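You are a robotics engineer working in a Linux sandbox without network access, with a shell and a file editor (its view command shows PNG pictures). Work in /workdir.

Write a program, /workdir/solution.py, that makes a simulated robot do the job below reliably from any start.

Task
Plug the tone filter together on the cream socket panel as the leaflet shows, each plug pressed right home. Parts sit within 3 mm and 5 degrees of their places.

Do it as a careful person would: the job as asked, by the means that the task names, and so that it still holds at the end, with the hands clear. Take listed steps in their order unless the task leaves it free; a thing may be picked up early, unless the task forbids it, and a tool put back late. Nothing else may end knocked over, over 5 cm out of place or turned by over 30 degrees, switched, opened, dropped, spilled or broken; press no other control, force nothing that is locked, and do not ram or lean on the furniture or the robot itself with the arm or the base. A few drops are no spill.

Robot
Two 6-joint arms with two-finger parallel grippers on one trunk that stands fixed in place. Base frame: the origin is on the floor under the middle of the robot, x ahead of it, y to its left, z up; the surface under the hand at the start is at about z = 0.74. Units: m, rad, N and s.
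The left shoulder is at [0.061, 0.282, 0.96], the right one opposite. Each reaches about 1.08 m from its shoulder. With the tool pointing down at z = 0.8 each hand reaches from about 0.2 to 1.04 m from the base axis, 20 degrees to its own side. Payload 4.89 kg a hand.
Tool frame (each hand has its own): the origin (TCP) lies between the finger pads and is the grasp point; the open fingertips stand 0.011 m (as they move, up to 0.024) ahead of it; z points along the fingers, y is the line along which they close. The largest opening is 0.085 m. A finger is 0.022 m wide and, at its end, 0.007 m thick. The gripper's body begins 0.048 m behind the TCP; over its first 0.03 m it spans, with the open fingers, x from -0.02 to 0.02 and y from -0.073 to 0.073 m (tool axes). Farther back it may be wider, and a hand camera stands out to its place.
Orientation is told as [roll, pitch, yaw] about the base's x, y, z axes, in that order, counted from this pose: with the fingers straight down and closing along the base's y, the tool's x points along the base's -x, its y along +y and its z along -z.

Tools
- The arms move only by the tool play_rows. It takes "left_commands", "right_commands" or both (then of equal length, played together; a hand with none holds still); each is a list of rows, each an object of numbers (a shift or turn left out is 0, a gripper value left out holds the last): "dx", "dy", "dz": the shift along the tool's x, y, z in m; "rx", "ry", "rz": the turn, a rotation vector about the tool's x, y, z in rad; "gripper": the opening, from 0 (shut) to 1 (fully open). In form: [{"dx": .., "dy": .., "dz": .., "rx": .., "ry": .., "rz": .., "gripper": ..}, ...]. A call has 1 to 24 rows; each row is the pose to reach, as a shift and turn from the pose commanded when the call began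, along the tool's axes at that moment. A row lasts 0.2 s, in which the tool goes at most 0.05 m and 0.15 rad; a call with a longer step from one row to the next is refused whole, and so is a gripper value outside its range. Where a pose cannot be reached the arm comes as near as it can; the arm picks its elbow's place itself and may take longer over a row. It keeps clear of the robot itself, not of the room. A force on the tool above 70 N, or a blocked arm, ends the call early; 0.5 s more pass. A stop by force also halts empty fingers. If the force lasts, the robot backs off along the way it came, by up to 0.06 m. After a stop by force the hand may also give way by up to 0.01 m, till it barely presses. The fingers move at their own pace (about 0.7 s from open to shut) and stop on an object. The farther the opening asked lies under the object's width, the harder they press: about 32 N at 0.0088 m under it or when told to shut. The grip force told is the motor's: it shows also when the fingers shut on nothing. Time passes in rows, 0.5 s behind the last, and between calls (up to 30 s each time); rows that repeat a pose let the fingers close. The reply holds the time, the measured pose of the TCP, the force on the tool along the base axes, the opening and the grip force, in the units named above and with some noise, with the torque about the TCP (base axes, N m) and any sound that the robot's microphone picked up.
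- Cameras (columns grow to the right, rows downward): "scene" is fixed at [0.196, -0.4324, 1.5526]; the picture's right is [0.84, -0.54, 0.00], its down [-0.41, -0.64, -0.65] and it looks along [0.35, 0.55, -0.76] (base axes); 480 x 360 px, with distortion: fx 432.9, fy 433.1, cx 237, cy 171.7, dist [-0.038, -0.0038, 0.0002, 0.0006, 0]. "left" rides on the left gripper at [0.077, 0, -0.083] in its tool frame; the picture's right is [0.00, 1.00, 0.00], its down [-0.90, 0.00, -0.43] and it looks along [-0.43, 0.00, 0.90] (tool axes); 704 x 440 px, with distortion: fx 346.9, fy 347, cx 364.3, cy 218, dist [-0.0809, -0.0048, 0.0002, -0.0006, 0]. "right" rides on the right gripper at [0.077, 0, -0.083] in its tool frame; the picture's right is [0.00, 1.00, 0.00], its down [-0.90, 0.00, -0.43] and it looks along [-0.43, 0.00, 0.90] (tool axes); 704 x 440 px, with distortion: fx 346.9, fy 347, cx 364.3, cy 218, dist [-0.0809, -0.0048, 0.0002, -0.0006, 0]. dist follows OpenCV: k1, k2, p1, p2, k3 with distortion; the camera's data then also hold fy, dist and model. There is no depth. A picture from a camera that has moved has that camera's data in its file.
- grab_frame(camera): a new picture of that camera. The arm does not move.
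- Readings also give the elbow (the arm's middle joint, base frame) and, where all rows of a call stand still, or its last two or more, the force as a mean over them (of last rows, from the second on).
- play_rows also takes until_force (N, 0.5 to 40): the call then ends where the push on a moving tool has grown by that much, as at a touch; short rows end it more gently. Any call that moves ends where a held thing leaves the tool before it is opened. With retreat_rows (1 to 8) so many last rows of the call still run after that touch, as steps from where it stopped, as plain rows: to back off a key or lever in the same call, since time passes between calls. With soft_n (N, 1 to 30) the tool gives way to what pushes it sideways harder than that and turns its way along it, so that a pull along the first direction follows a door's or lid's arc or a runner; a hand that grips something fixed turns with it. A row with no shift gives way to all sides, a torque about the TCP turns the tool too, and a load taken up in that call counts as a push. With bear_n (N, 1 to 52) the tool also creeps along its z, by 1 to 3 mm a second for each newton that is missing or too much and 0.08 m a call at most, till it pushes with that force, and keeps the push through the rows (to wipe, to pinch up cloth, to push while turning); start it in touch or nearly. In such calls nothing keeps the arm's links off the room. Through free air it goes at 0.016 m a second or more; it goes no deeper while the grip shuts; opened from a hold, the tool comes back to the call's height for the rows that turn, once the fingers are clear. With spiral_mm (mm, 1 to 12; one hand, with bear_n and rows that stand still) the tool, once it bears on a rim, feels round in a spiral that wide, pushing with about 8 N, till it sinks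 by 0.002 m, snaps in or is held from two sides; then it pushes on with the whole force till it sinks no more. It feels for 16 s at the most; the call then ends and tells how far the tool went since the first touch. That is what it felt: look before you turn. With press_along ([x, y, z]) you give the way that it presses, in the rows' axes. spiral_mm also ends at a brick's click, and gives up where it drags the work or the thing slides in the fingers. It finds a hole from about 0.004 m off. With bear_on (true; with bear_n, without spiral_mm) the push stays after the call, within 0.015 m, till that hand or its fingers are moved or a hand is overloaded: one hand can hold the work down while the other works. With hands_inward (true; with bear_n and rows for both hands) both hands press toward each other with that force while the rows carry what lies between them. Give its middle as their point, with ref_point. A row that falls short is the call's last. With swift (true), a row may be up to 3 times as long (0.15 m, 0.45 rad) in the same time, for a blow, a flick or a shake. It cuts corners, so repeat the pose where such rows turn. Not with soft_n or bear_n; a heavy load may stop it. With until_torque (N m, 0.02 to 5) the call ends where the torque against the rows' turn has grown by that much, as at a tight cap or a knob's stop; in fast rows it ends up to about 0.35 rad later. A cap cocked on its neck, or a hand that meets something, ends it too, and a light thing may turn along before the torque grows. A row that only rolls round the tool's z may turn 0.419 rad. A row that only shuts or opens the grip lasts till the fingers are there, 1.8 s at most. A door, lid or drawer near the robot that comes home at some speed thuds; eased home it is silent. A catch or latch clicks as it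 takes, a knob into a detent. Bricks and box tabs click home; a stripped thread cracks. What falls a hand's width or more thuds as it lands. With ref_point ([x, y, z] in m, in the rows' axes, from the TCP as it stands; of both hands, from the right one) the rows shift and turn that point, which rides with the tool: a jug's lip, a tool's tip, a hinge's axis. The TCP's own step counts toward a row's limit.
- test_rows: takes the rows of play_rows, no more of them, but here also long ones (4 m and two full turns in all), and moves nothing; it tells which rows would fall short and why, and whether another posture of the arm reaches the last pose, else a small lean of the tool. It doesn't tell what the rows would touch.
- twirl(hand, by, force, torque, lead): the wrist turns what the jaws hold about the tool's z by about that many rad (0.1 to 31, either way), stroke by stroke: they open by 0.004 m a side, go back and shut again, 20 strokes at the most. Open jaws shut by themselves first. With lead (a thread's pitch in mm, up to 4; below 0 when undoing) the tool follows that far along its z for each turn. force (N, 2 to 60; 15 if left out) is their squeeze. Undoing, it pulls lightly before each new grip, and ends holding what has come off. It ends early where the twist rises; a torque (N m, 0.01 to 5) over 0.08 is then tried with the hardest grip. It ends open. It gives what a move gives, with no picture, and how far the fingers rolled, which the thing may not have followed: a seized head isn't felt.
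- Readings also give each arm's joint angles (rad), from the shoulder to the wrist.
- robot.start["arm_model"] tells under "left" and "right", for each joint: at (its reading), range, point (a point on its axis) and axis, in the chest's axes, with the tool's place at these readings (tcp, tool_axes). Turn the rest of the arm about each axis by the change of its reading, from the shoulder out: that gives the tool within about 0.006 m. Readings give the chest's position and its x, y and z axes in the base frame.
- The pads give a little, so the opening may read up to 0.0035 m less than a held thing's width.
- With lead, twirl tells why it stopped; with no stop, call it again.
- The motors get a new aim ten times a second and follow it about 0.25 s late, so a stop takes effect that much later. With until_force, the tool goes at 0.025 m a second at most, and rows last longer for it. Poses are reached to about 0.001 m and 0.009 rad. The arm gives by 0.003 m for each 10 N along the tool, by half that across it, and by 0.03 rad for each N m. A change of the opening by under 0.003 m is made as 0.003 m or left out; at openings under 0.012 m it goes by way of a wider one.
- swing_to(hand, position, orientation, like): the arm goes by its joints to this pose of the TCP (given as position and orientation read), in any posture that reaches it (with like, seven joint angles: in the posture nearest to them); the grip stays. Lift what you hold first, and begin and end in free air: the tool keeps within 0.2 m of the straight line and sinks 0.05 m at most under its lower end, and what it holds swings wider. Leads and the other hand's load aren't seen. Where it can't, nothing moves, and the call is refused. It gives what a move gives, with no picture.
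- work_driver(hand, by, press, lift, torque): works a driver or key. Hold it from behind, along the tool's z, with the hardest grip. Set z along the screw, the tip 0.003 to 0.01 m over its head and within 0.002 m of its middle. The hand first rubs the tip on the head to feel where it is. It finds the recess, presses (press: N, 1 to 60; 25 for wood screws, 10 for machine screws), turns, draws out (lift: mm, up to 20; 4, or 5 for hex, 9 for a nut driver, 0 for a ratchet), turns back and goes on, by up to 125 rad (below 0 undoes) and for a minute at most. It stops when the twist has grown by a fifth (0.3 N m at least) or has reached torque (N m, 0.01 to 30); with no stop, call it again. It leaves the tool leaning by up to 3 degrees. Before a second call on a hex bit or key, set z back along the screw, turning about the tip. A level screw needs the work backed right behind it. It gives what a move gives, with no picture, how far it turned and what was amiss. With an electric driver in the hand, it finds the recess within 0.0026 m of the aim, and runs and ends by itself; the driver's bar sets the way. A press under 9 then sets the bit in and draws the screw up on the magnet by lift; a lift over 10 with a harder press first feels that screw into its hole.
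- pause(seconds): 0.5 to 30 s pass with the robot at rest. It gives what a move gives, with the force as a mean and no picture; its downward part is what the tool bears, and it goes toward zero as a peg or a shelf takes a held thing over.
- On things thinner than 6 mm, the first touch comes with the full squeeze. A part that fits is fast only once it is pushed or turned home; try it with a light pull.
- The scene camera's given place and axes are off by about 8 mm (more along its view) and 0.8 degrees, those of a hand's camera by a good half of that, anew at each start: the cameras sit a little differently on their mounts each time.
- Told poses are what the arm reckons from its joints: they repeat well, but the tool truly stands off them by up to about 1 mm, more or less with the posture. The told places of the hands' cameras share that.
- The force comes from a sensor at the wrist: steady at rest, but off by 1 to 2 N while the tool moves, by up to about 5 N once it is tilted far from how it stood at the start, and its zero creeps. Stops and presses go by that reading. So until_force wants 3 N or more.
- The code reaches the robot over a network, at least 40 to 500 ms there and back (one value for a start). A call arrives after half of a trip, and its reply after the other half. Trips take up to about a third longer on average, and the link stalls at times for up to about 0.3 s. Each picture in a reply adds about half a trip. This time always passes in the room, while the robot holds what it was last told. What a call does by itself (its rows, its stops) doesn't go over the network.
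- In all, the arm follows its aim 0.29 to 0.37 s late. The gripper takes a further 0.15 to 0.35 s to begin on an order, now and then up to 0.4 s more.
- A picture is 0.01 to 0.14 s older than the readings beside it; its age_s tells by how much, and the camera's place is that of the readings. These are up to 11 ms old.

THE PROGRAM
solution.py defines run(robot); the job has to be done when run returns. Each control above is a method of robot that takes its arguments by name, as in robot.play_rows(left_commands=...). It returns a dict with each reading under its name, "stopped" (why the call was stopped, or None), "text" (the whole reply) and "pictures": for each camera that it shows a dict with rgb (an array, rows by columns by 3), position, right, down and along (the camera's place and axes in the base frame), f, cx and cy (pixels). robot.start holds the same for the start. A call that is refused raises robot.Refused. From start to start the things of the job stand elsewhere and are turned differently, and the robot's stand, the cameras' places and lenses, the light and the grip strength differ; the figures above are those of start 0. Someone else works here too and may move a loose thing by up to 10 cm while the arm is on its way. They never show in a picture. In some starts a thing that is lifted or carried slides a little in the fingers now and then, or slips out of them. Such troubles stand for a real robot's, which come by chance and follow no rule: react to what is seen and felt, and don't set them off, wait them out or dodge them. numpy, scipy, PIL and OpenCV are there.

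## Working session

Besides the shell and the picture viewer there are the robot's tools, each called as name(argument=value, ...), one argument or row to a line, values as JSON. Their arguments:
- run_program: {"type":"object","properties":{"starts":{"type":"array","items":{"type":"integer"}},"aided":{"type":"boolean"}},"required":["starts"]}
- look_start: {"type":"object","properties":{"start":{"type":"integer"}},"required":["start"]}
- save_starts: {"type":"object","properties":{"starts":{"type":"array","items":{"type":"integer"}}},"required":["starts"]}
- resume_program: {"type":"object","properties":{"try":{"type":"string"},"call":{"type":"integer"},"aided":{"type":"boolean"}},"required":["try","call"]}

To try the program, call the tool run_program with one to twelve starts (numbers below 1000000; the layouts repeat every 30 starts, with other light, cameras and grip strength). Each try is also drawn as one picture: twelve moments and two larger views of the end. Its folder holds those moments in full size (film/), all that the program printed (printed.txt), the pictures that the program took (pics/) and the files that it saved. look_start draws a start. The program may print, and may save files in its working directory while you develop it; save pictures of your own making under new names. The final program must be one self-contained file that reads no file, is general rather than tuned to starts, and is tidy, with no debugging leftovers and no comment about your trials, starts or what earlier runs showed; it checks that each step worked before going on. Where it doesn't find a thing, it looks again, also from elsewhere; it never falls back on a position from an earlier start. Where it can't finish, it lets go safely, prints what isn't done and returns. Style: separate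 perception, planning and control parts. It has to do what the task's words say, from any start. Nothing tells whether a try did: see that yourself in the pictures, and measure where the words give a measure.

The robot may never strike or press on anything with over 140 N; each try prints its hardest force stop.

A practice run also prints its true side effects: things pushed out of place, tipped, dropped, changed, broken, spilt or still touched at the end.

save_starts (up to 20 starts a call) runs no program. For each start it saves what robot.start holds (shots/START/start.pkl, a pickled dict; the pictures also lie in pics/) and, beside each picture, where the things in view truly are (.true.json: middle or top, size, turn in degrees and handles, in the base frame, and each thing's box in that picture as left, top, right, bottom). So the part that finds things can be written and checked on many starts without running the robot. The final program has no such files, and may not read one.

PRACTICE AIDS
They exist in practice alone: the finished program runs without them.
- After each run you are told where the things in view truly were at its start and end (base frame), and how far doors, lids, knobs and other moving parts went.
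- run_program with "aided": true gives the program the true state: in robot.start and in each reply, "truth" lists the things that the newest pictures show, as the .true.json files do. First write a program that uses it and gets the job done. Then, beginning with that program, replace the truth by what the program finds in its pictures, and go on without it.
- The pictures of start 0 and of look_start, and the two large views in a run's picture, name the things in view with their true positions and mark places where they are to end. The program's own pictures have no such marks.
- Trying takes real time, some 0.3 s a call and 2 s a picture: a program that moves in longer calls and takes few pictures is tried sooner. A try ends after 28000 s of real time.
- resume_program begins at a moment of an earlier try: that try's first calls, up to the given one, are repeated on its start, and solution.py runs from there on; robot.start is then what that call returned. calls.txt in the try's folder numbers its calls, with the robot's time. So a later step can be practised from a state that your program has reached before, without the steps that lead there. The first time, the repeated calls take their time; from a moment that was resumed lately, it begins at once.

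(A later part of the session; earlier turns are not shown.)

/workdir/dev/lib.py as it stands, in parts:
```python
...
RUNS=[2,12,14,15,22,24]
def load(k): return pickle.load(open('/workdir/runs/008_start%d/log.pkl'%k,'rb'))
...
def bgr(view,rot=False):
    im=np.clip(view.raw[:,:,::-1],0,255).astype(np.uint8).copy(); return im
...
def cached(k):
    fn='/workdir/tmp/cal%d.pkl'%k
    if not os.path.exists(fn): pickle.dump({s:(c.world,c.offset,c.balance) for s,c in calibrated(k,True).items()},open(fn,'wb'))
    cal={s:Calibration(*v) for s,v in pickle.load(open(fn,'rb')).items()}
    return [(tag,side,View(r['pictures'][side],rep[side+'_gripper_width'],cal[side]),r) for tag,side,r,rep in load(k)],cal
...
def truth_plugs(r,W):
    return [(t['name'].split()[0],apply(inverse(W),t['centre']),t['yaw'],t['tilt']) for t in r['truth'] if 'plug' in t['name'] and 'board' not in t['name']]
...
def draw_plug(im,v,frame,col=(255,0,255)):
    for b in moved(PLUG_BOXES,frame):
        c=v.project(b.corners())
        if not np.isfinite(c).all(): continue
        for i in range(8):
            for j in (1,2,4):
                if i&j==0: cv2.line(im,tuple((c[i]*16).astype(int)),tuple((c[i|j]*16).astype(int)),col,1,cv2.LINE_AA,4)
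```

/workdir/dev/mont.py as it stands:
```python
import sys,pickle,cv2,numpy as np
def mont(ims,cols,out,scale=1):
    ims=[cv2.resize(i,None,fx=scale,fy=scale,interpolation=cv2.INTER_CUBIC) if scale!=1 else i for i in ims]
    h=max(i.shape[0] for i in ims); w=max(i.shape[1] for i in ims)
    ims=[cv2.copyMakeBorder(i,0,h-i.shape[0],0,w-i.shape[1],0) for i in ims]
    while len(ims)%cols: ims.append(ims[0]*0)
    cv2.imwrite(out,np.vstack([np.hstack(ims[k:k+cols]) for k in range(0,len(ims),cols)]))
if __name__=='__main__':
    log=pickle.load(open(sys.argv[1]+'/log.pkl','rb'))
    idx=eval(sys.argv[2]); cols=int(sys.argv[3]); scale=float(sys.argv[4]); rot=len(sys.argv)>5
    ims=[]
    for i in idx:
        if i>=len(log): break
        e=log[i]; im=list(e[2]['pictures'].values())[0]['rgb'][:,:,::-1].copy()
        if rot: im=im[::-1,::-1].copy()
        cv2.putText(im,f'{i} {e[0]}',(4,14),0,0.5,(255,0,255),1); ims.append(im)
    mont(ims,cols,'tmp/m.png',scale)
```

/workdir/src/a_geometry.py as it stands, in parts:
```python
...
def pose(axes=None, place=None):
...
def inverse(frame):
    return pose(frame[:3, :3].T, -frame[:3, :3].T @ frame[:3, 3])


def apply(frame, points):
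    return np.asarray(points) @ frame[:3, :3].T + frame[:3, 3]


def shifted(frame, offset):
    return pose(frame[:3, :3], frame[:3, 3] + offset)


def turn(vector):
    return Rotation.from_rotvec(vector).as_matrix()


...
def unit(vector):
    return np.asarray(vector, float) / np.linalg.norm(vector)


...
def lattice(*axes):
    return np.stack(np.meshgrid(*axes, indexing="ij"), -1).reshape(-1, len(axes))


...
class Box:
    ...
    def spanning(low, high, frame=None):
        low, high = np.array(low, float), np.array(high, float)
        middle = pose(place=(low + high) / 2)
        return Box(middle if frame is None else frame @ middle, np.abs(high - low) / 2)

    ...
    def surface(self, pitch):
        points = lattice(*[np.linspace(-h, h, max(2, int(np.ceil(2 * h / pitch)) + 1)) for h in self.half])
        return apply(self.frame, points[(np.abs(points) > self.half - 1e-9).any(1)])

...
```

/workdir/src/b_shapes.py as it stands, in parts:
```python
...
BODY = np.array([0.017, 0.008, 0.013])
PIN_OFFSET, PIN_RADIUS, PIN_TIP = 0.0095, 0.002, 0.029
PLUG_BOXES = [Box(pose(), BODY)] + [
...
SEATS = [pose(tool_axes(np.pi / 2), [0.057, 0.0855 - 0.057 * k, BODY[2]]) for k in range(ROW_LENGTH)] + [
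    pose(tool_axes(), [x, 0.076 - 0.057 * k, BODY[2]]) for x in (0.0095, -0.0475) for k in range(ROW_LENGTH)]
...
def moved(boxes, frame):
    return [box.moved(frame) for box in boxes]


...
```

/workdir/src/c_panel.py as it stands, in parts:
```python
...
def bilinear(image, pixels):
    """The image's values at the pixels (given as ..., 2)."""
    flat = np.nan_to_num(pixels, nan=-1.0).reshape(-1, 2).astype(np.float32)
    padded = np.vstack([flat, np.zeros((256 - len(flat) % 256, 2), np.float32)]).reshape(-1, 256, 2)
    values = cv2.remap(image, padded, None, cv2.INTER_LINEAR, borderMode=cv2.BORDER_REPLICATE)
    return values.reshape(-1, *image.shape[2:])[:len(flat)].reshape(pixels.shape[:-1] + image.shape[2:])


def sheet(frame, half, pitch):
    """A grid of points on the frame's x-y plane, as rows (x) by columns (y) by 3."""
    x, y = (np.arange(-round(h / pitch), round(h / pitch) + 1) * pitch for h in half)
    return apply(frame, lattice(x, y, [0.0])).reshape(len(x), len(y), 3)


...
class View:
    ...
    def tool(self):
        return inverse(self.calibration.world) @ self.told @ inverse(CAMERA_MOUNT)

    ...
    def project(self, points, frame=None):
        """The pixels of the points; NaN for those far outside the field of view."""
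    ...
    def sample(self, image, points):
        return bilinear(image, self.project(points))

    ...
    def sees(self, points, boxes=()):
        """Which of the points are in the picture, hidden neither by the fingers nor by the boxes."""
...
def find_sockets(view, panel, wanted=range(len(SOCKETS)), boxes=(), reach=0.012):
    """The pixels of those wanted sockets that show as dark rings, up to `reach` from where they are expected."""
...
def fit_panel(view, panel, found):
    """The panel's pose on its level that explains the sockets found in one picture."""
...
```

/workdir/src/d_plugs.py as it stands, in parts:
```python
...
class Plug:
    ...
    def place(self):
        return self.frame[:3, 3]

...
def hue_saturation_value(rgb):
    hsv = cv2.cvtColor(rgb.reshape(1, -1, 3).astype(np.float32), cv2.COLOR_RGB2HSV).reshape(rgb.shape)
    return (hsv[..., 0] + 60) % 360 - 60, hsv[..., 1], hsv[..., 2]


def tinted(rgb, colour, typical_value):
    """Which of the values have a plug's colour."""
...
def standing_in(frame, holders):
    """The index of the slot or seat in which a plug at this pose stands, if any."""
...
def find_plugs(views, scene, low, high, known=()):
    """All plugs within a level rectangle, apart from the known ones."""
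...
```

View /workdir/tmp/m.png

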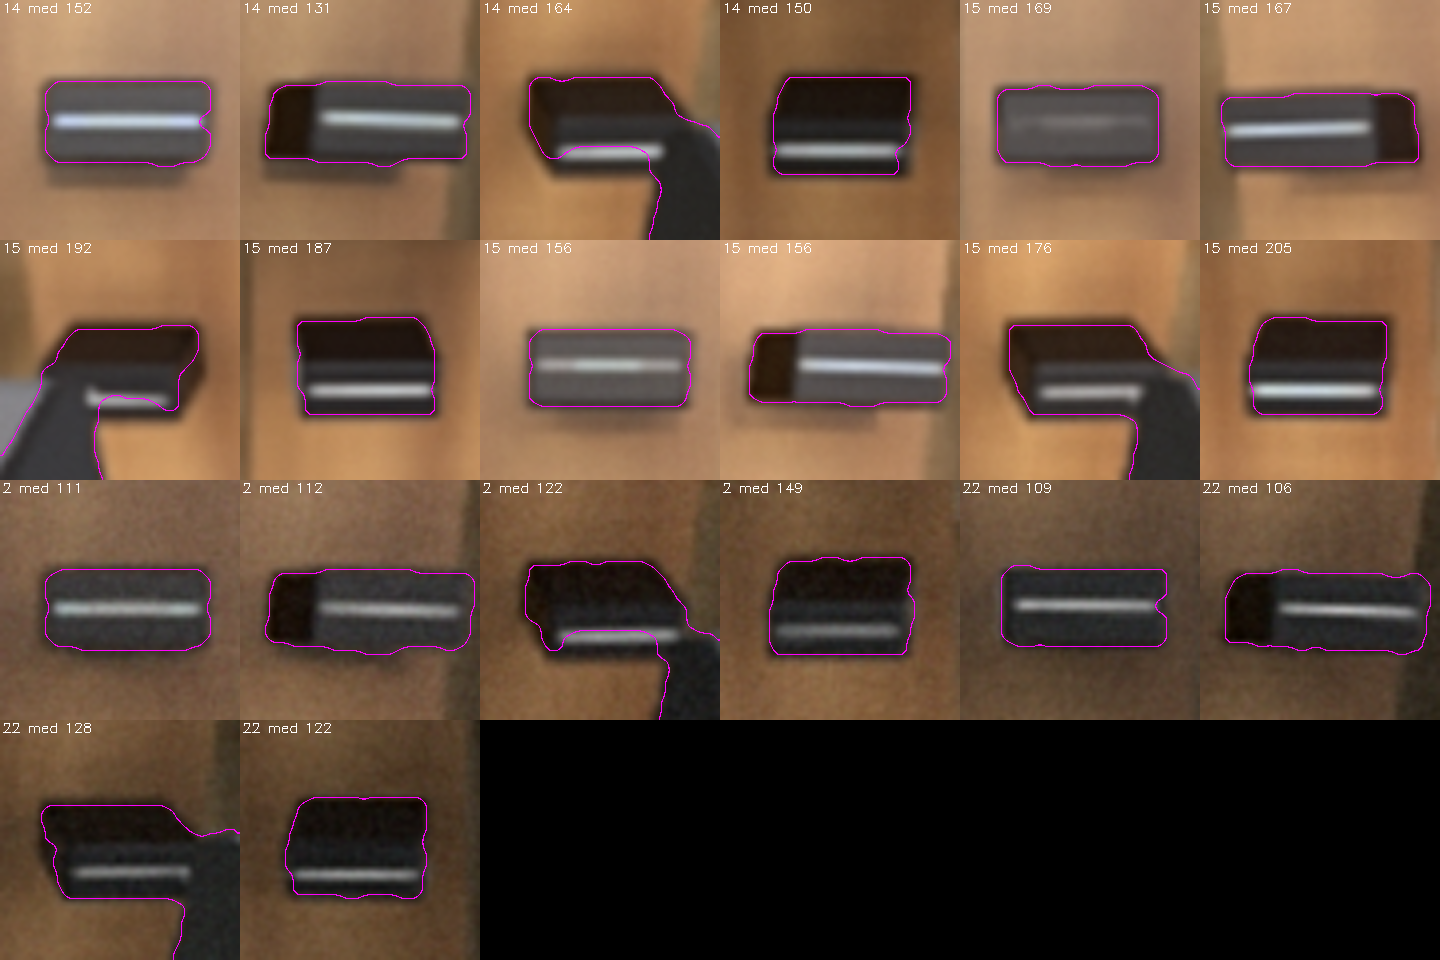

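```bash
cd /workdir; cat > src/e_held.py <<'E'

def step_strength(profile, width):
    """How sharply the colour changes at each place along a line of samples, from 0 to 1."""
    slope = ndimage.gaussian_filter1d(np.sqrt(np.maximum(profile, 0)), width, axis=0, order=1) * width
    size = np.linalg.norm(slope, axis=1)
    return size / (size + 0.5)


def plug_in_hand(view, colour, guess):
    """The pose of a held plug in the tool's frame, and how much of it shows its colour.

    The pads leave it free only to slide and tip in the tool's x-z plane. The camera lies in that plane, so the
    body's edges across it show as steps of colour at certain bearings.
    """
    eye = apply(inverse(view.tool), view.eye)
    corners = apply(guess, lattice(*[(-1, 1)] * 3) * BODY)
    half = corners[:, 1].max()
    section = (corners[corners[:, 1] > 0] - guess[:3, 3]) @ [1j, 0, 1]
    middle = (guess[:3, 3] - eye) @ [1j, 0, 1]

    bearings = np.angle(middle) + np.arange(-0.4, 0.4, 0.001)
    fan = eye * [1, 0, 1] + (abs(middle) + 0.005) * np.stack([np.sin(bearings), 0 * bearings, np.cos(bearings)], -1)
    strip = view.sample(view.rgb, apply(view.tool, fan[:, None] + np.linspace(0.0015 - half, half - 0.0015, 13)[:, None] * Y))
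    own = tinted(strip, colour, 0.8 * np.median(view.rgb.max(2)))
    inside = own.mean(1) > 0.25
    profile = np.nanmedian(np.where((own | ~inside[:, None])[..., None], strip, np.nan), axis=1)
    steps = step_strength(ndimage.median_filter(profile, (31, 1)), 3.5)
    share = np.cumsum(inside - 0.5) * 0.001

    def scores(trials):
        ends = middle + trials[:, :1] * 1j + trials[:, 1:2] + section * np.exp(1j * trials[:, 2:])
        angles = np.angle(ends)
        first, last = angles.min(1), angles.max(1)
        ridge = angles[np.arange(len(ends)), np.abs(ends).argmin(1)]
        shown = np.minimum(ridge - first, last - ridge) > 0.02
        edges = sum(weight * np.interp(angle, bearings, steps) for weight, angle in ((1, first), (1, last), (shown, ridge)))
        filling = np.interp(last, bearings, share) - np.interp(first, bearings, share)
        strain = np.log1p(((trials / [0.004, 0.005, 0.06]) ** 2).sum(1))
        return edges + 12 * filling - 0.12 * strain, filling / (last - first) + 0.5

    best = np.zeros(3)
    for reach in ([0.012, 0.014, 0.45], [0.0008, 0.0008, 0.03]):
        trials = best + lattice(*[np.linspace(-1, 1, 57)] * 3) * reach
        merit, filled = scores(trials)
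        best, filled = trials[merit.argmax()], filled[merit.argmax()]
    frame = pose(turn(best[2] * Y) @ guess[:3, :3], guess[:3, 3] * [1, 0, 1] + [best[0], 0, best[1]])
    return shifted(frame, sideways_offset(view, frame, half) * Y), filled


def sideways_offset(view, frame, half):
    """How far along the tool's y a held plug's near end shows from where the calibration would have it."""
    eye = apply(inverse(view.tool), view.eye)
    corners = Box(frame, BODY).corners() * [1, 0, 1]
    outer = corners[np.argmax(np.angle((corners - eye) @ [1j, 0, 1]))]
    rows = outer + np.linspace(0.001, 0.003, 5)[:, None] * unit((frame[:3, 3] - outer) * [1, 0, 1])
    across = np.arange(-half - 0.004, half + 0.004, 0.0001)
    steps = step_strength(view.sample(view.rgb, apply(view.tool, rows[:, None] + across[:, None] * Y)).mean(0), 4)
    shifts = np.arange(-0.002, 0.002, 0.00005)
    return shifts[np.argmax(sum(np.interp(shifts + side, across, steps) for side in (-half, half)))]

E
cat > tmp/t8.py <<'E'
exec(open('dev/lib.py').read())
ims=[]
for k in RUNS:
    V,cal=cached(k)
    for tag,s,v,r in V:
        if tag.split()[0] not in('held','over') or (k==22 and s=='left'): continue
        col=tag.split()[1]; t=time.time()
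        F,fill=plug_in_hand(v,col,pose(place=[0,0,0.014])); t=time.time()-t
        T=[apply(inverse(v.tool),q[1]) for q in truth_plugs(r,cal[s].world) if q[0]==col]; T=min(T,key=np.linalg.norm)
        print(k,s,tag.ljust(12),(apply(F,[0,0,0.008])*1000).round(1),'pitch %.1f'%np.degrees(np.arcsin(F[0,2])),'tip x %.1f'%(apply(F,[0,0,PIN_TIP])[0]*1000),'truth',(T*1000).round(1),'fill %.2f'%fill)
        if tag.startswith('over'):
            im=bgr(v); im0=im.copy(); x,y=v.project(apply(v.tool,[0,0,0.014])).astype(int)
            im=cv2.resize(im[y-85:y+85,x-45:x+45],None,fx=2,fy=2,interpolation=cv2.INTER_CUBIC)
            for q in v.project(apply(v.tool@F,EDGE_POINTS*BODY)[EDGE_AXES==1]): cv2.circle(im,tuple(((q-[x-45,y-85]+0.5)*2-0.5).round().astype(int)),1,(255,0,255),-1)
            ims.append(im[::-1,::-1].copy())
mont(ims,8,'tmp/m.png')
E
python3 tmp/t8.py
```

```text
2 left held black   [-1.5  0.5 24.5] pitch 2.1 tip x -0.7 truth [-0.1 -0.9 22.3] fill 0.98
2 left over black   [-1.9  0.4 24.9] pitch 1.1 tip x -1.5 truth [ 0.5 -1.4 22.6] fill 1.00
2 left held yellow  [-2.5  0.3 26.4] pitch 0.4 tip x -2.4 truth [-1.1 -1.  24.2] fill 0.99
2 left over yellow  [-2.2 -0.  30.4] pitch 2.7 tip x -1.2 truth [ 0.6 -0.6 28.5] fill 0.99
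2 right held blue    [-2.3  0.1 25.6] pitch -0.2 tip x -2.4 truth [-0.6  0.3 21.5] fill 0.99
2 right over blue    [-1.4 -0.  23.9] pitch -1.0 tip x -1.8 truth [ 0.3 -0.3 21.1] fill 1.00
2 right held black   [-1.6  0.2 25.1] pitch -1.3 tip x -2.1 truth [ 0.4 -0.1 21.6] fill 0.99
2 right over black   [-1.5 -0.  24.8] pitch 2.1 tip x -0.7 truth [ 0.7  0.6 21.2] fill 0.99
12 left held blue    [-0. -0. 24.] pitch 1.3 tip x 0.5 truth [ 1.   0.7 21.6] fill 0.99
12 left over blue    [ 0.1  0.1 24. ] pitch 1.5 tip x 0.7 truth [ 0.4 -0.5 22.5] fill 0.99
12 left held black   [-1.9  0.3 24.4] pitch 1.4 tip x -1.4 truth [-0.7  0.5 22.1] fill 0.99
12 left over black   [-1.7  0.1 24.3] pitch 2.4 tip x -0.8 truth [ 0.6 -1.6 22.2] fill 1.00
12 right held black   [-2.9 -0.2 25.2] pitch 1.7 tip x -2.3 truth [ 0.2  0.2 21.9] fill 0.98
12 right over black   [-3.4 -0.1 25.7] pitch -1.6 tip x -4.0 truth [ 0.2 -0.1 21.9] fill 0.99
12 right held yellow  [-0.2 -0.3 17.7] pitch -2.0 tip x -0.9 truth [ 0.1  0.4 21.6] fill 0.75
12 right over yellow  [-2.  -0.3 21.6] pitch 1.0 tip x -1.7 truth [-0.6 -0.3 21.2] fill 0.98
14 left held black   [-2.4 -0.  26.5] pitch 2.0 tip x -1.7 truth [ 0.8 -0.3 23.5] fill 0.98
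14 left over black   [-2.1  0.1 26.3] pitch 1.9 tip x -1.4 truth [ 1.2  0.2 23.3] fill 1.00
14 left held green   [-2.7 -0.  25.2] pitch 1.8 tip x -2.0 truth [ 0.6 -0.3 22.3] fill 1.00
14 left over green   [-2.6 -0.1 25.1] pitch 2.4 tip x -1.8 truth [-1.   1.  22.1] fill 1.00
14 right held black   [-2.  -0.2 25.2] pitch -0.4 tip x -2.2 truth [ 1.4 -1.2 21.8] fill 0.99
14 right over black   [7.2 0.2 7.1] pitch -7.9 tip x 4.3 truth [ 1.9 -0.7 22.2] fill 1.00
14 right held yellow  [-2.8  0.5 22.5] pitch -0.6 tip x -3.0 truth [-0.2 -1.1 21.2] fill 0.93
14 right over yellow  [-3.  -0.2 23.2] pitch 3.2 tip x -1.8 truth [-1.6 -0.9 21.1] fill 1.00
15 left held red     [-0.7 -0.  23.9] pitch 2.6 tip x 0.2 truth [ 0.4  0.1 22.4] fill 0.94
15 left over red     [-0.9  0.1 24. ] pitch 1.0 tip x -0.5 truth [-0.1  1.  21.8] fill 0.95
15 left held black   [-2.2  0.1 24.7] pitch 2.5 tip x -1.2 truth [-0.3  0.2 21.8] fill 0.99
15 left over black   [-1.8  0.1 24.4] pitch 2.9 tip x -0.7 truth [-0.2  0.1 22. ] fill 0.99
15 right held black   [-1.8 -0.1 25.1] pitch -0.1 tip x -1.8 truth [-0.2  0.8 21.4] fill 0.98
15 right over black   [-1.7 -0.  25. ] pitch -0.8 tip x -2.0 truth [ 0.1  0.9 21.5] fill 0.99
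15 right held yellow  [-0.8  0.5 23.2] pitch 0.1 tip x -0.8 truth [ 0.2  0.7 20.7] fill 0.93
15 right over yellow  [-0.3 -0.  22.5] pitch 2.3 tip x 0.5 truth [ 1.1  0.6 21.1] fill 0.99
22 right held blue    [-3.1  0.5 28.9] pitch -0.2 tip x -3.1 truth [ 0.8  0.6 24.9] fill 1.00
22 right over blue    [-3.1  0.5 28.9] pitch -0.9 tip x -3.4 truth [ 0.6  0.3 24.5] fill 0.99
22 right held black   [-1.5  0.3 24.9] pitch 1.1 tip x -1.1 truth [ 0.5  0.7 22. ] fill 0.99
22 right over black   [-2.   0.4 25.2] pitch 2.0 tip x -1.2 truth [ 0.7 -0.5 22.2] fill 0.99
24 left held black   [-1.8 -0.  24.4] pitch 1.5 tip x -1.3 truth [ 0.   0.7 22.9] fill 1.00
24 left over black   [-1.8 -0.2 24.4] pitch 1.3 tip x -1.3 truth [-0.2  0.7 22.4] fill 1.00
24 left held yellow  [-1.9 -0.3 24.2] pitch 0.7 tip x -1.6 truth [-0.7  0.4 23. ] fill 0.99
24 left over yellow  [-2.5 -0.4 24.8] pitch 1.8 tip x -1.9 truth [-1.3  0.1 22.8] fill 0.99
24 right held black   [-2.9 -0.3 24.2] pitch 1.4 tip x -2.4 truth [-0.4 -0.2 21.3] fill 0.99
24 right over black   [-3.6 -0.2 25.3] pitch -1.8 tip x -4.3 truth [-0.5  0.6 21.3] fill 1.00
24 right held yellow  [-1.9 -0.2 22.4] pitch 0.2 tip x -1.8 truth [-0.2  0.6 21.1] fill 0.66
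24 right over yellow  [-1.5 -0.2 21.4] pitch 1.4 tip x -0.9 truth [ 0.2 -0.5 21.4] fill 0.99
```

View /workdir/tmp/m.png

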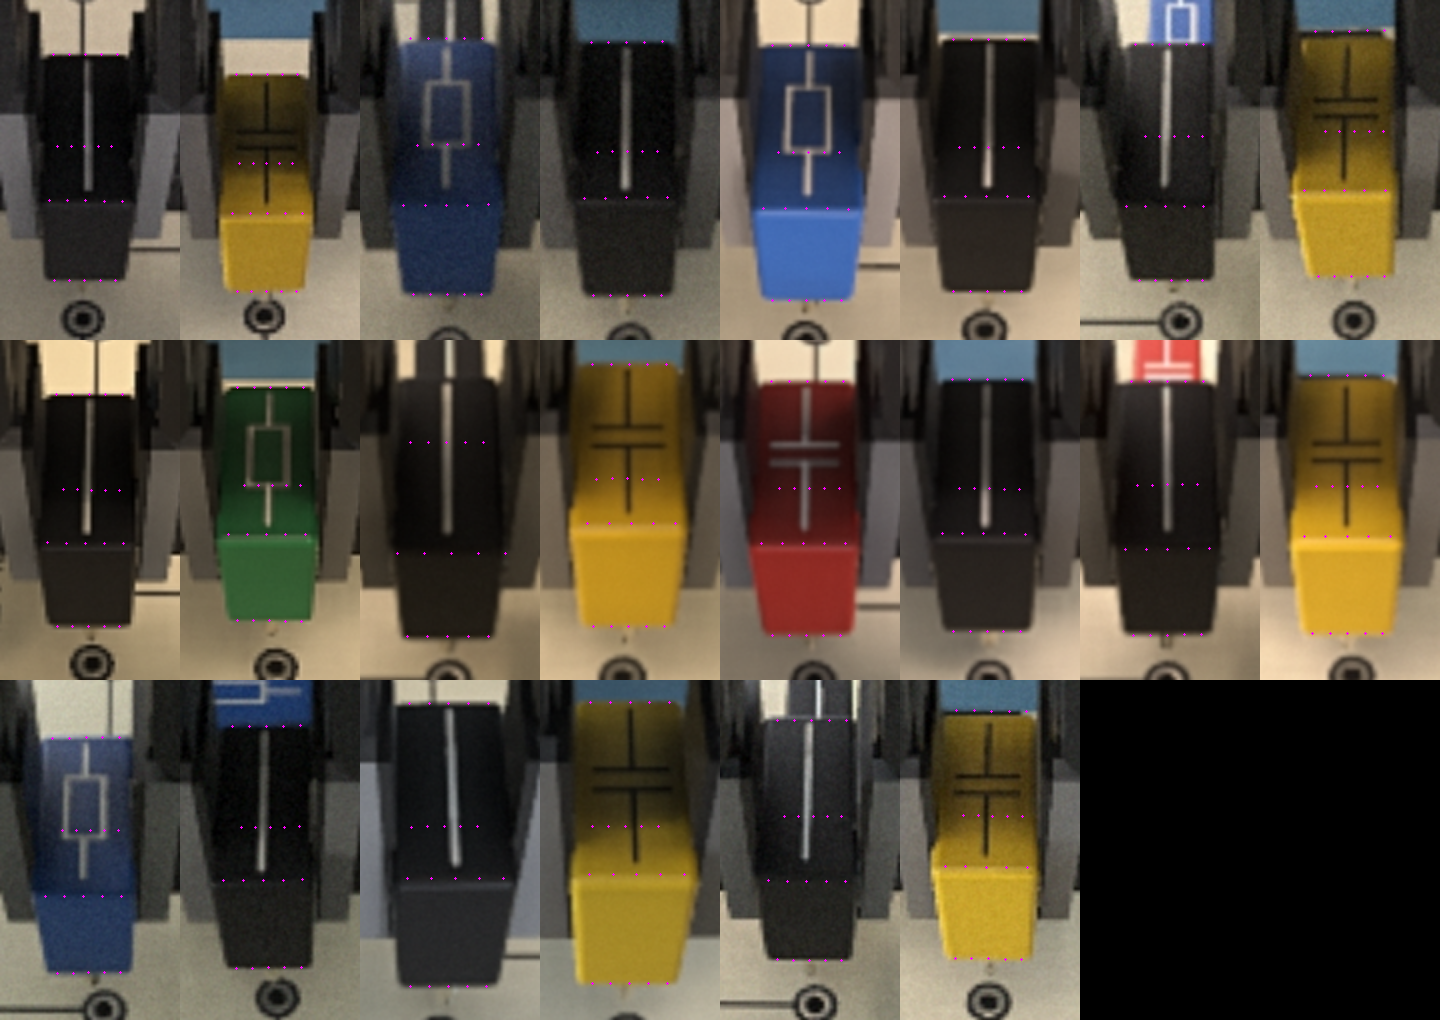

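```bash
cd /workdir; python3 - <<'E'
s=open('src/e_held.py').read()
s=s.replace('''    slope = ndimage.gaussian_filter1d(np.sqrt(np.maximum(profile, 0)), width, axis=0, order=1) * width
    size = np.linalg.norm(slope, axis=1)
    return size / (size + 0.5)''','''    size = np.linalg.norm(ndimage.gaussian_filter1d(profile, width, axis=0, order=1), axis=1) * width
    return size / (size + 12)''')
s=s.replace('''    corners = apply(guess, lattice(*[(-1, 1)] * 3) * BODY)
    half = corners[:, 1].max()
    section = (corners[corners[:, 1] > 0] - guess[:3, 3]) @ [1j, 0, 1]''','''    corners = lattice(*[(-1, 1)] * 3) * (BODY - EDGE_ROUNDING) @ guess[:3, :3].T
    half = corners[:, 1].max() + EDGE_ROUNDING
    section = corners[corners[:, 1] > 0] @ [1j, 0, 1]''')
s=s.replace('''        first, last = angles.min(1), angles.max(1)''','''        first, last = (angles - EDGE_ROUNDING / np.abs(ends)).min(1), (angles + EDGE_ROUNDING / np.abs(ends)).max(1)''')
s=s.replace("def plug_in_hand(view, colour, guess):","def plug_in_hand(view, colour, guess, tipping=0.45):").replace("for reach in ([0.012, 0.014, 0.45], [0.0008, 0.0008, 0.03]):","for reach in ([0.012, 0.014, tipping], [0.0008, 0.0008, tipping / 15]):")
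open('src/e_held.py','w').write(s)
s=open('src/b_shapes.py').read()
s=s.replace("PIN_OFFSET, PIN_RADIUS","EDGE_ROUNDING = 0.001\nPIN_OFFSET, PIN_RADIUS",1)
open('src/b_shapes.py','w').write(s)
E
cat > tmp/t9.py <<'E'
exec(open('dev/lib.py').read())
E=[]
for k in RUNS:
    if k==22: continue
    V,cal=cached(k); log=load(k)
    for i,(tag,s,v,r) in enumerate(V):
        if tag.split()[0]!='in' or 'snap' not in log[i][3]['text']: continue
        col=tag.split()[1]
        P=fit_panel(v,pose(),find_sockets(v,pose(),reach=0.003))
        seat=min(SEATS,key=lambda f:np.linalg.norm(f[:3,3]-v.tool[:3,3])); T=apply(inverse(v.tool),(P@seat)[:3,3])
        out=[]
        for vv in (v,V[i-1][2]):
            F,fill=plug_in_hand(vv,col,pose(place=[0,0,0.014]),0.0); out.append((F[:3,3]-T)*1000)
        E.append(np.hstack(out)); print(k,s,col.ljust(7),'true',(T*1000).round(1),'err in',out[0].round(1),'err over',out[1].round(1))
print(np.median(E,0),1.48*np.median(np.abs(E-np.median(E,0)),0))
E
python3 tmp/t9.py
```

```text
2 left black   true [ 0.9  0.3 11.5] err in [-1.8  0.   1.9] err over [-1.3  0.1  3.3]
2 left yellow  true [-0.2  0.4 19.2] err in [ 4.9  0.3 -9.4] err over [-1.6  0.1  1.6]
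2 right blue    true [ 0.7  0.  13.8] err in [-0.7  0.1  0.4] err over [-0.4 -0.   0.6]
2 right black   true [ 1.2 -0.  13.7] err in [-1.2  0.   1.1] err over [-1.4  0.   1.4]
12 left blue    true [ 2.1 -0.1 13.4] err in [-1.   0.1  0.6] err over [-1.1  0.2  0.9]
12 left black   true [ 0.4  0.1 13.2] err in [ 1.3 -0.1 -2.8] err over [-1.3 -0.   1.8]
12 right black   true [-0.7  0.1 14.2] err in [-0.4 -0.3  0.2] err over [-0.5 -0.4  1.1]
12 right yellow  true [-0.8 -0.1 13.3] err in [-1.1 -0.1  0.2] err over [-0.2 -0.  -1.3]
14 left black   true [ 0.3 -0.4 15.3] err in [ 0.3  0.3 -1.7] err over [-1.3  0.4  1. ]
14 right black   true [ 1.3  0.4 13. ] err in [-0.5 -0.4  0.2] err over [-1.6 -0.4  2.9]
15 left red     true [ 0.9 -0.1 13.7] err in [ 0.5 -0.1 -1.2] err over [-0.8  0.1  0.9]
15 right black   true [ 0.6  0.4 14.3] err in [-0.3 -0.3 -0.3] err over [-0.7 -0.4  0.9]
15 right yellow  true [ 0.9  0.  13.5] err in [-1.1 -0.   0.2] err over [-1.  -0.  -0.2]
24 left black   true [ 0.3 -0.2 13.5] err in [-1.   0.   0.4] err over [-0.9  0.   1.2]
24 left yellow  true [-0.2 -0.1 14.2] err in [-1.1  0.2  0.3] err over [-1.5  0.1  1.1]
24 right black   true [-0.4  0.2 13. ] err in [-0.  -0.3 -0.4] err over [-1.4 -0.4  2.4]
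24 right yellow  true [-0.2 -0.  11.3] err in [-1.   0.   0.3] err over [-0.4 -0.2  0.6]
[-0.7044  0.0046  0.202  -1.1195 -0.0005  1.0595] [0.5961 0.1555 0.6561 0.5053 0.1678 0.6089]
```

```bash
cd /workdir; sed -i 's/EDGE_ROUNDING = 0.001$/EDGE_ROUNDING = 0.0015/' src/b_shapes.py; python3 tmp/t9.py | tail -1; python3 - <<'E'
import pickle
log=pickle.load(open('/workdir/runs/006_start0/log.pkl','rb'))
print([(e[0],e[1]) for e in log])
E
cat > tmp/t10.py <<'E'
exec(open('dev/lib.py').read())
ims=[]
for k in RUNS:
    V,cal=cached(k)
    ims+= [bgr(v)[::-1,::-1].copy() for tag,s,v,r in V if tag=='plan']
mont(ims,2,'tmp/m.png')
E
python3 tmp/t10.py
```

```text
[-0.2749 -0.059  -0.4616 -0.5074 -0.0055  0.331 ] [0.5615 0.1357 0.4007 0.4164 0.2273 0.4245]
[('above', 'left'), ('down', 'left'), ('grip', 'left'), ('lift', 'left'), ('present', 'left'), ('B far', 'right'), ('A', 'left'), ('B near', 'right'), ('B in', 'right'), ('A', 'left'), ('B grip', 'right'), ('B out', 'right'), ('A', 'left'), ('B out', 'right'), ('over', 'right'), ('in', 'right'), ('in', 'right'), ('home', 'right')]
```

View /workdir/tmp/m.png

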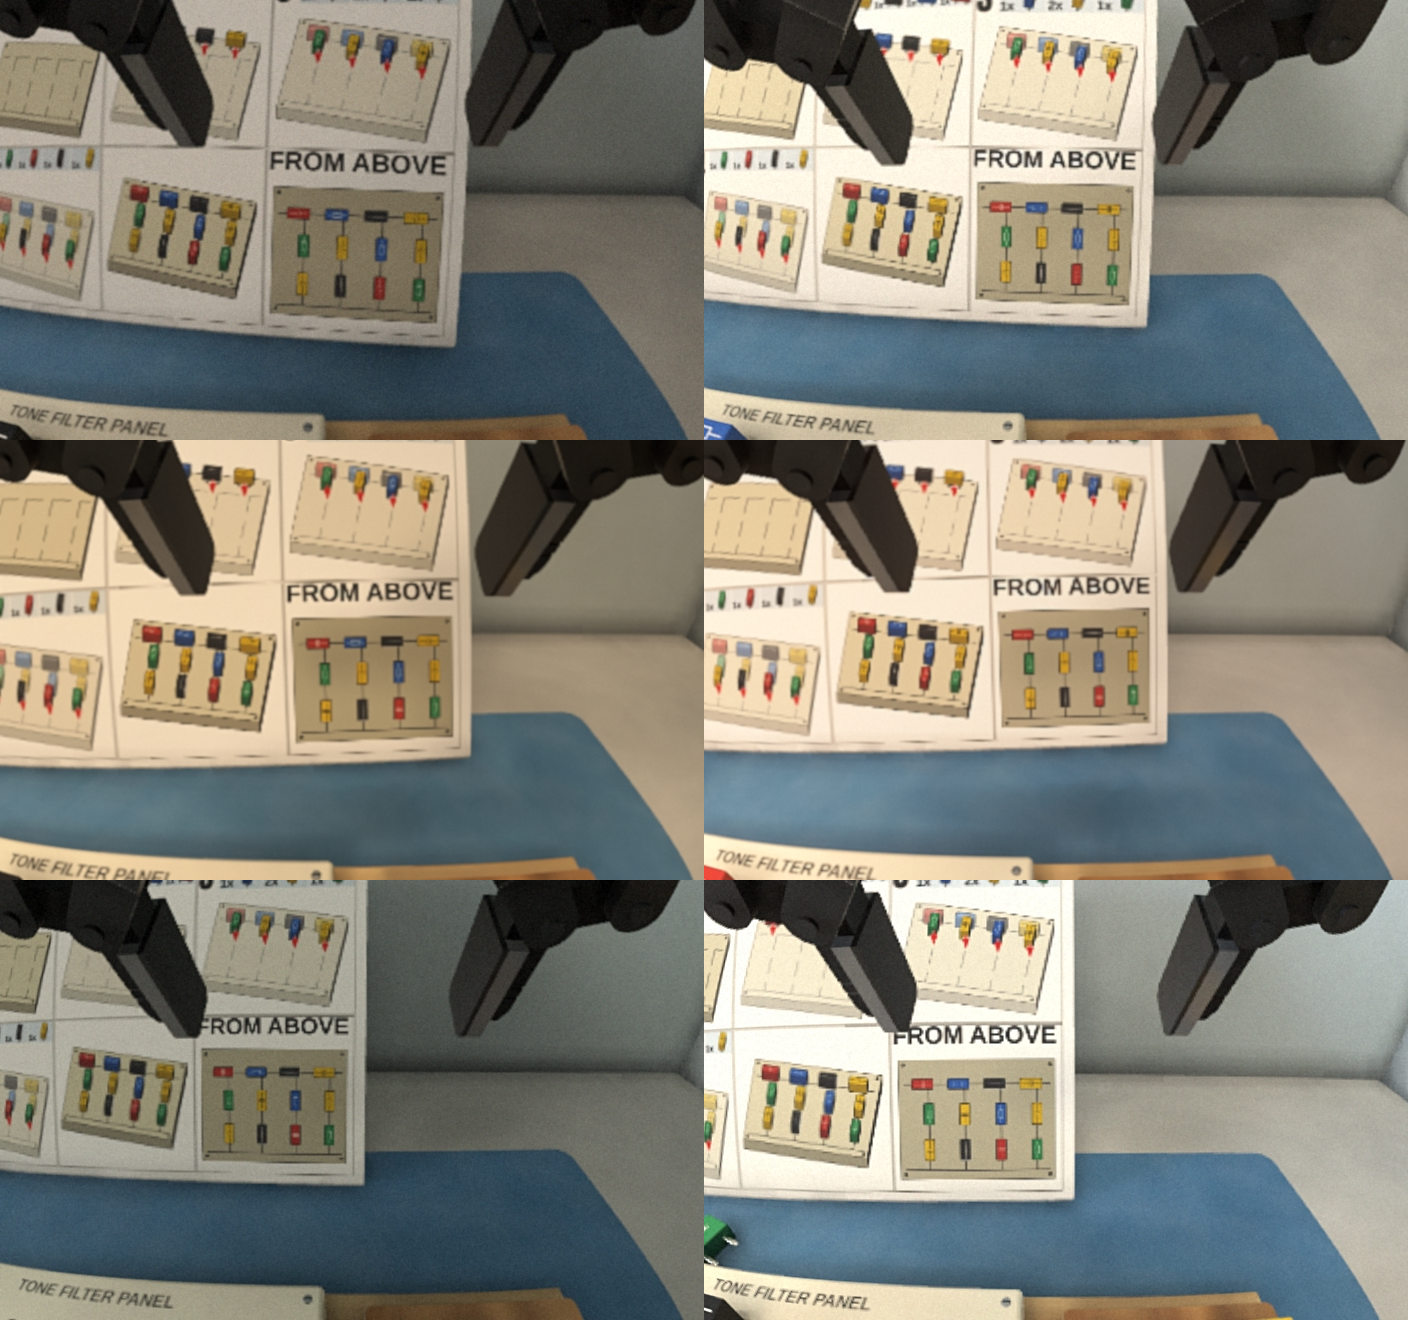

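```bash
cd /workdir; python3 - <<'E'
s=open('src/e_held.py').read()
s=s.replace('''    share = np.cumsum(inside - 0.5) * 0.001
''','''    share = np.cumsum(inside) * 0.001

    def coloured(begin, end):
        return (np.interp(end, bearings, share) - np.interp(begin, bearings, share)) / (end - begin)
''')
s=s.replace('''        filling = np.interp(last, bearings, share) - np.interp(first, bearings, share)
        strain = np.log1p(((trials / [0.004, 0.005, 0.06]) ** 2).sum(1))
        return edges + 12 * filling - 0.12 * strain, filling / (last - first) + 0.5''','''        filling = coloured(first, last)
        spill = coloured(first - 0.03, first - 0.006) + coloured(last + 0.006, last + 0.03)
        strain = np.log1p(((trials / [0.003, 0.004, 0.03]) ** 2).sum(1))
        return edges + 3 * filling - 0.3 * spill - 0.2 * strain, filling''')
open('src/e_held.py','w').write(s)
E
cat > src/f_leaflet.py <<'E'

# ======================================================================================================
# Perception: the leaflet and other things on the table
# ======================================================================================================

LEAFLET_HEIGHT, LEAFLET_LEAN = 0.31, 0.4


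def find_leaflet(views, scene):
    """The leaflet as a leaning slab, from the line where its paper meets the blue mat behind the panel."""
    pitch = 0.002
    points = sheet(scene.panel @ pose(place=[0.215, 0.0, TABLE_TOP + 0.001]), (0.1, 0.34), pitch)
    feet = []
    for view in views:
        hue, saturation, value = hue_saturation_value(view.sample(cv2.GaussianBlur(view.rgb, (0, 0), 1), points))
        seen = view.sees(points, scene.kit)
        mat = seen & (hue > 190) & (hue < 216) & (saturation > 0.25)
        if mat.any():
            paper = seen & (saturation < 0.2) & (value > np.median(value[mat]))
            feet.append(points[4:-4][mat[:-8] & mat[1:-7] & paper[7:-1] & paper[8:] & ~mat[4:-4] & mat[3:-5]])
    feet = np.vstack(feet or [np.zeros((0, 3))])
    best = (0, None, None)
    for yaw in np.radians(np.arange(-20, 20.1, 1)):
        axes = turn(yaw * Z) @ scene.panel[:3, :3]
        depths = np.sort(feet @ axes[:, 0])
        counts = np.searchsorted(depths, depths + 0.006) - np.arange(len(depths))
        if len(counts) and counts.max() > best[0]:
            best = (counts.max(), axes, depths[counts.argmax()] + 0.003)
    count, axes, depth = best
    if count < 50:
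        return None
    along = (feet @ axes[:, 1])[np.abs(feet @ axes[:, 0] - depth) < 0.005]
    foot = pose(axes @ turn(LEAFLET_LEAN * Y), axes @ [depth, 0.0, TABLE_TOP])
    return Box.spanning([0.0, along.min() - 0.01, 0.0], [0.03, along.max() + 0.01, LEAFLET_HEIGHT], foot)


def dark_quadrangles(view):
    """The corners (top left, top right, bottom right, bottom left) of dark four-sided prints on bright paper."""
    grey = cv2.GaussianBlur(view.grey, (0, 0), 1.5)
    left, up = (np.array([view.frame[:3, 0] @ way, view.frame[:3, 1] @ way]) for way in (Y, Z))
    for share in (0.8, 0.72, 0.64, 0.88):
        mask = cv2.morphologyEx((grey < share * np.percentile(grey, 92)).astype(np.uint8), cv2.MORPH_OPEN, np.ones((7, 7)))
        for contour in cv2.findContours(mask, cv2.RETR_LIST, cv2.CHAIN_APPROX_NONE)[0]:
            if 3000 < cv2.contourArea(contour) < 60000:
                outline = contour[:, 0].astype(np.float32)
                yield outline[[np.argmax(outline @ (a * unit(left) + b * unit(up))) for a, b in ((1, 1), (-1, 1), (-1, -1), (1, -1))]]


def read_plan(view):
    """The colour for each seat, from the leaflet's picture of the finished panel seen from above."""
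    corners = (PANEL_HALF * [[1, 1], [1, -1], [-1, -1], [-1, 1]]).astype(np.float32)
    face = lattice(np.linspace(-0.012, 0.012, 13), np.linspace(-0.006, 0.006, 7), [0.0])
    bare = lattice(np.linspace(-0.06, 0.025, 18), 0.0475 - 0.057 * np.arange(3), [0.0])
    for quadrangle in dark_quadrangles(view):
        mapping = cv2.getPerspectiveTransform(corners, quadrangle)

        def printed(points):
            return bilinear(view.rgb, cv2.perspectiveTransform(points[None, :, :2], mapping)[0])

        ground = printed(bare)
        level = np.median(ground.max(1))
        shares = np.array([[tinted(printed(apply(seat, face)), colour, level).mean() for colour in COLOURS] for seat in SEATS])
        ranked = np.sort(shares, axis=1)
        smudged = max(tinted(ground, colour, level).mean() for colour in COLOURS)
        if smudged < 0.05 and (ranked[:, -1] > 0.35).all() and (ranked[:, -1] > 2 * ranked[:, -2]).all():
            return [COLOURS[k] for k in shares.argmax(1)]
    return None


def find_clutter(views, scene, place):
    """Points that stand for cloth or wood lying on the table near a place."""
    points = sheet(pose(place=[place[0], place[1], TABLE_TOP + 0.004]), (0.08, 0.08), 0.004).reshape(-1, 3)
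    known = [Box(box.frame, box.half + 0.003) for box in scene.obstacles()]
    warm = plain = np.zeros(len(points), int)
    for view in views:
        hue, saturation, _ = hue_saturation_value(view.sample(view.rgb, points))
        seen, foreign = view.sees(points, known), (hue < 65) & (saturation > 0.35)
        warm, plain = warm + (seen & foreign), plain + (seen & ~foreign)
    return np.vstack([points[(warm >= 2) & (plain == 0)] + rise * Z for rise in (0.0, 0.012, 0.024)])

E
cat > src/g_scene.py <<'E'

# ======================================================================================================
# Planning
# ======================================================================================================


@dataclass
class Scene:
    """What the robot knows of the table. The world's frame is the panel's as it was first found."""
    panel: np.ndarray = field(default_factory=pose)
    leaflet: Box = None
    loose: list = field(default_factory=list)
    seated: dict = field(default_factory=dict)
    clutter: np.ndarray = field(default_factory=lambda: np.zeros((0, 3)))

    @property
    def kit(self):
        return moved(KIT_BOXES, self.panel)

    @property
    def fixed(self):
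        return self.kit + ([self.leaflet] if self.leaflet else [])

    def obstacles(self, without=None):
        plugs = [plug for plug in [*self.loose, *self.seated.values()] if plug is not without]
        return self.fixed + [box for plug in plugs for box in plug.boxes]

    def seat(self, index):
        return self.panel @ SEATS[index]

    def is_racked(self, plug):
        return standing_in(plug.frame, [self.panel @ holder for holder in SLOTS + SEATS]) is not None and plug.frame[2, 2] < 0

E
cat > tmp/t11.py <<'E'
exec(open('dev/lib.py').read())
ims=[]
for k in RUNS:
    V,cal=cached(k); sc=Scene()
    for name in (['lookout'],['lookout','cal'],['lookout','cal','survey']):
        L=find_leaflet([v for tag,s,v,r in V if tag in name],sc)
        print(k,name,None if L is None else ((L.corners()[[0,2]]*1000).round()).tolist())
    print([''.join(c[0] if c!='black' else 'k' for c in read_plan(v) or ['-']) for tag,s,v,r in V if tag in('plan','foot','survey','lookout')])
    v=V[1][2]; im=bgr(v)
    for p in v.project(L.surface(0.01)):
        if np.isfinite(p).all(): cv2.circle(im,tuple(np.round(p).astype(int)),0,(255,0,255),-1)
    if k in(2,22): ims.append(im[::-1,::-1].copy())
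    if k==14:
        sc.leaflet=L
        vs=[v for tag,s,v,r in V if tag.startswith('close blue') and s=='right']
        sc.loose=find_plugs(vs,sc,(-0.1,-0.45),(0.05,-0.3)); C=find_clutter(vs,sc,sc.loose[0].place)
        for v in vs[:2]:
            im=bgr(v); draw_plug(im,v,sc.loose[0].frame)
            for p in v.project(C[C[:,2]<TABLE_TOP+0.005]): cv2.circle(im,tuple(np.round(p).astype(int)),1,(255,0,0),-1)
            ims.append(im[::-1,::-1].copy())
mont(ims,2,'tmp/m.png')
E
python3 tmp/t11.py; python3 tmp/t8.py | grep over | cut -c1-100
```

```text
2 ['lookout'] [[168.0, -154.0, -43.0], [196.0, 168.0, -43.0]]
2 ['lookout', 'cal'] [[166.0, -232.0, -43.0], [198.0, 224.0, -43.0]]
2 ['lookout', 'cal', 'survey'] [[165.0, -236.0, -43.0], [198.0, 224.0, -43.0]]
['-', '-', 'rbkygybyykrg', '-', '-', '-', 'rbkygybyykrg', 'rbkygybyykrg', '-', '-', '-']
12 ['lookout'] [[184.0, -230.0, -43.0], [208.0, 220.0, -43.0]]
12 ['lookout', 'cal'] [[184.0, -230.0, -43.0], [207.0, 226.0, -43.0]]
12 ['lookout', 'cal', 'survey'] [[183.0, -232.0, -43.0], [207.0, 228.0, -43.0]]
['-', '-', '-', '-', '-', '-', 'rbkygybyykrg', 'rbkygybyykrg', '-', '-', '-']
14 ['lookout'] [[189.0, -106.0, -43.0], [178.0, 202.0, -43.0]]
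14 ['lookout', 'cal'] [[198.0, -246.0, -43.0], [174.0, 202.0, -43.0]]
14 ['lookout', 'cal', 'survey'] [[198.0, -250.0, -43.0], [174.0, 208.0, -43.0]]
['-', '-', '-', '-', '-', '-', 'rbkygybyykrg', 'rbkygybyykrg', '-', '-', '-']
15 ['lookout'] [[210.0, -208.0, -43.0], [198.0, 132.0, -43.0]]
15 ['lookout', 'cal'] [[209.0, -244.0, -43.0], [193.0, 208.0, -43.0]]
15 ['lookout', 'cal', 'survey'] [[209.0, -250.0, -43.0], [193.0, 208.0, -43.0]]
['-', '-', '-', '-', '-', '-', 'rbkygybyykrg', 'rbkygybyykrg', '-', '-', '-']
22 ['lookout'] [[208.0, -114.0, -43.0], [222.0, 280.0, -43.0]]
22 ['lookout', 'cal'] [[203.0, -164.0, -43.0], [219.0, 288.0, -43.0]]
22 ['lookout', 'cal', 'survey'] [[203.0, -166.0, -43.0], [219.0, 288.0, -43.0]]
['-', '-', '-', 'rbkygybyykrg', '-', '-', 'rbkygybyykrg', '-', '-', '-', '-']
24 ['lookout'] [[193.0, -174.0, -43.0], [180.0, 176.0, -43.0]]
24 ['lookout', 'cal'] [[192.0, -178.0, -43.0], [176.0, 280.0, -43.0]]
24 ['lookout', 'cal', 'survey'] [[191.0, -178.0, -43.0], [176.0, 278.0, -43.0]]
['-', 'rbkygybyykrg', '-', '-', '-', '-', 'rbkygybyykrg', '-', '-', '-', '-']
2 left over black   [-0.   0.4 22.4] pitch 0.3 tip x 0.1 truth [ 0.5 -1.4 22.6] fill 1.00
2 left over yellow  [ 0.2  0.5 26.8] pitch 1.5 tip x 0.7 truth [ 0.6 -0.6 28.5] fill 0.98
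2 right over blue    [ 0.4 -0.  22.1] pitch -0.6 tip x 0.2 truth [ 0.3 -0.3 21.1] fill 1.00
2 right over black   [ 0.3 -0.1 22.3] pitch 1.0 tip x 0.7 truth [ 0.7  0.6 21.2] fill 0.99
12 left over blue    [ 1.2  0.1 22.4] pitch 0.4 tip x 1.3 truth [ 0.4 -0.5 22.5] fill 1.00
12 left over black   [-0.3  0.1 22.2] pitch 1.2 tip x 0.2 truth [ 0.6 -1.6 22.2] fill 1.00
12 right over black   [-0.9 -0.3 22.7] pitch -1.1 tip x -1.3 truth [ 0.2 -0.1 21.9] fill 0.99
12 right over yellow  [-0.5 -0.2 19.4] pitch 0.1 tip x -0.4 truth [-0.6 -0.3 21.2] fill 0.98
14 left over black   [-0.3 -0.  23.5] pitch 0.6 tip x -0.1 truth [ 1.2  0.2 23.3] fill 0.99
14 left over green   [-0.9 -0.2 22.5] pitch 1.2 tip x -0.5 truth [-1.   1.  22.1] fill 1.00
14 right over black   [-0.  -0.  23.4] pitch -0.6 tip x -0.3 truth [ 1.9 -0.7 22.2] fill 1.00
14 right over yellow  [-1.4 -0.1 20.8] pitch 1.5 tip x -0.8 truth [-1.6 -0.9 21.1] fill 0.99
15 left over red     [ 0.4 -0.  22.2] pitch 0.1 tip x 0.4 truth [-0.1  1.  21.8] fill 0.95
15 left over black   [-0.5 -0.  22.3] pitch 1.5 tip x 0.1 truth [-0.2  0.1 22. ] fill 0.99
15 right over black   [ 0.2  0.1 22.8] pitch -0.4 tip x 0.1 truth [ 0.1  0.9 21.5] fill 1.00
15 right over yellow  [ 0.6  0.1 20.9] pitch 0.8 tip x 0.9 truth [ 1.1  0.6 21.1] fill 0.99
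22 right over blue    [-0.3  0.3 25.4] pitch -0.6 tip x -0.5 truth [ 0.6  0.3 24.5] fill 0.98
22 right over black   [-0.4  0.4 22.7] pitch 0.7 tip x -0.1 truth [ 0.7 -0.5 22.2] fill 0.99
24 left over black   [ 0.  -0.1 22.2] pitch 0.6 tip x 0.2 truth [-0.2  0.7 22.4] fill 1.00
24 left over yellow  [-0.6  0.1 22.3] pitch 0.9 tip x -0.3 truth [-1.3  0.1 22.8] fill 0.98
24 right over black   [-1.2 -0.2 22.5] pitch -1.0 tip x -1.6 truth [-0.5  0.6 21.3] fill 0.99
24 right over yellow  [-0.2 -0.2 19.6] pitch 0.5 tip x -0.0 truth [ 0.2 -0.5 21.4] fill 0.99
```

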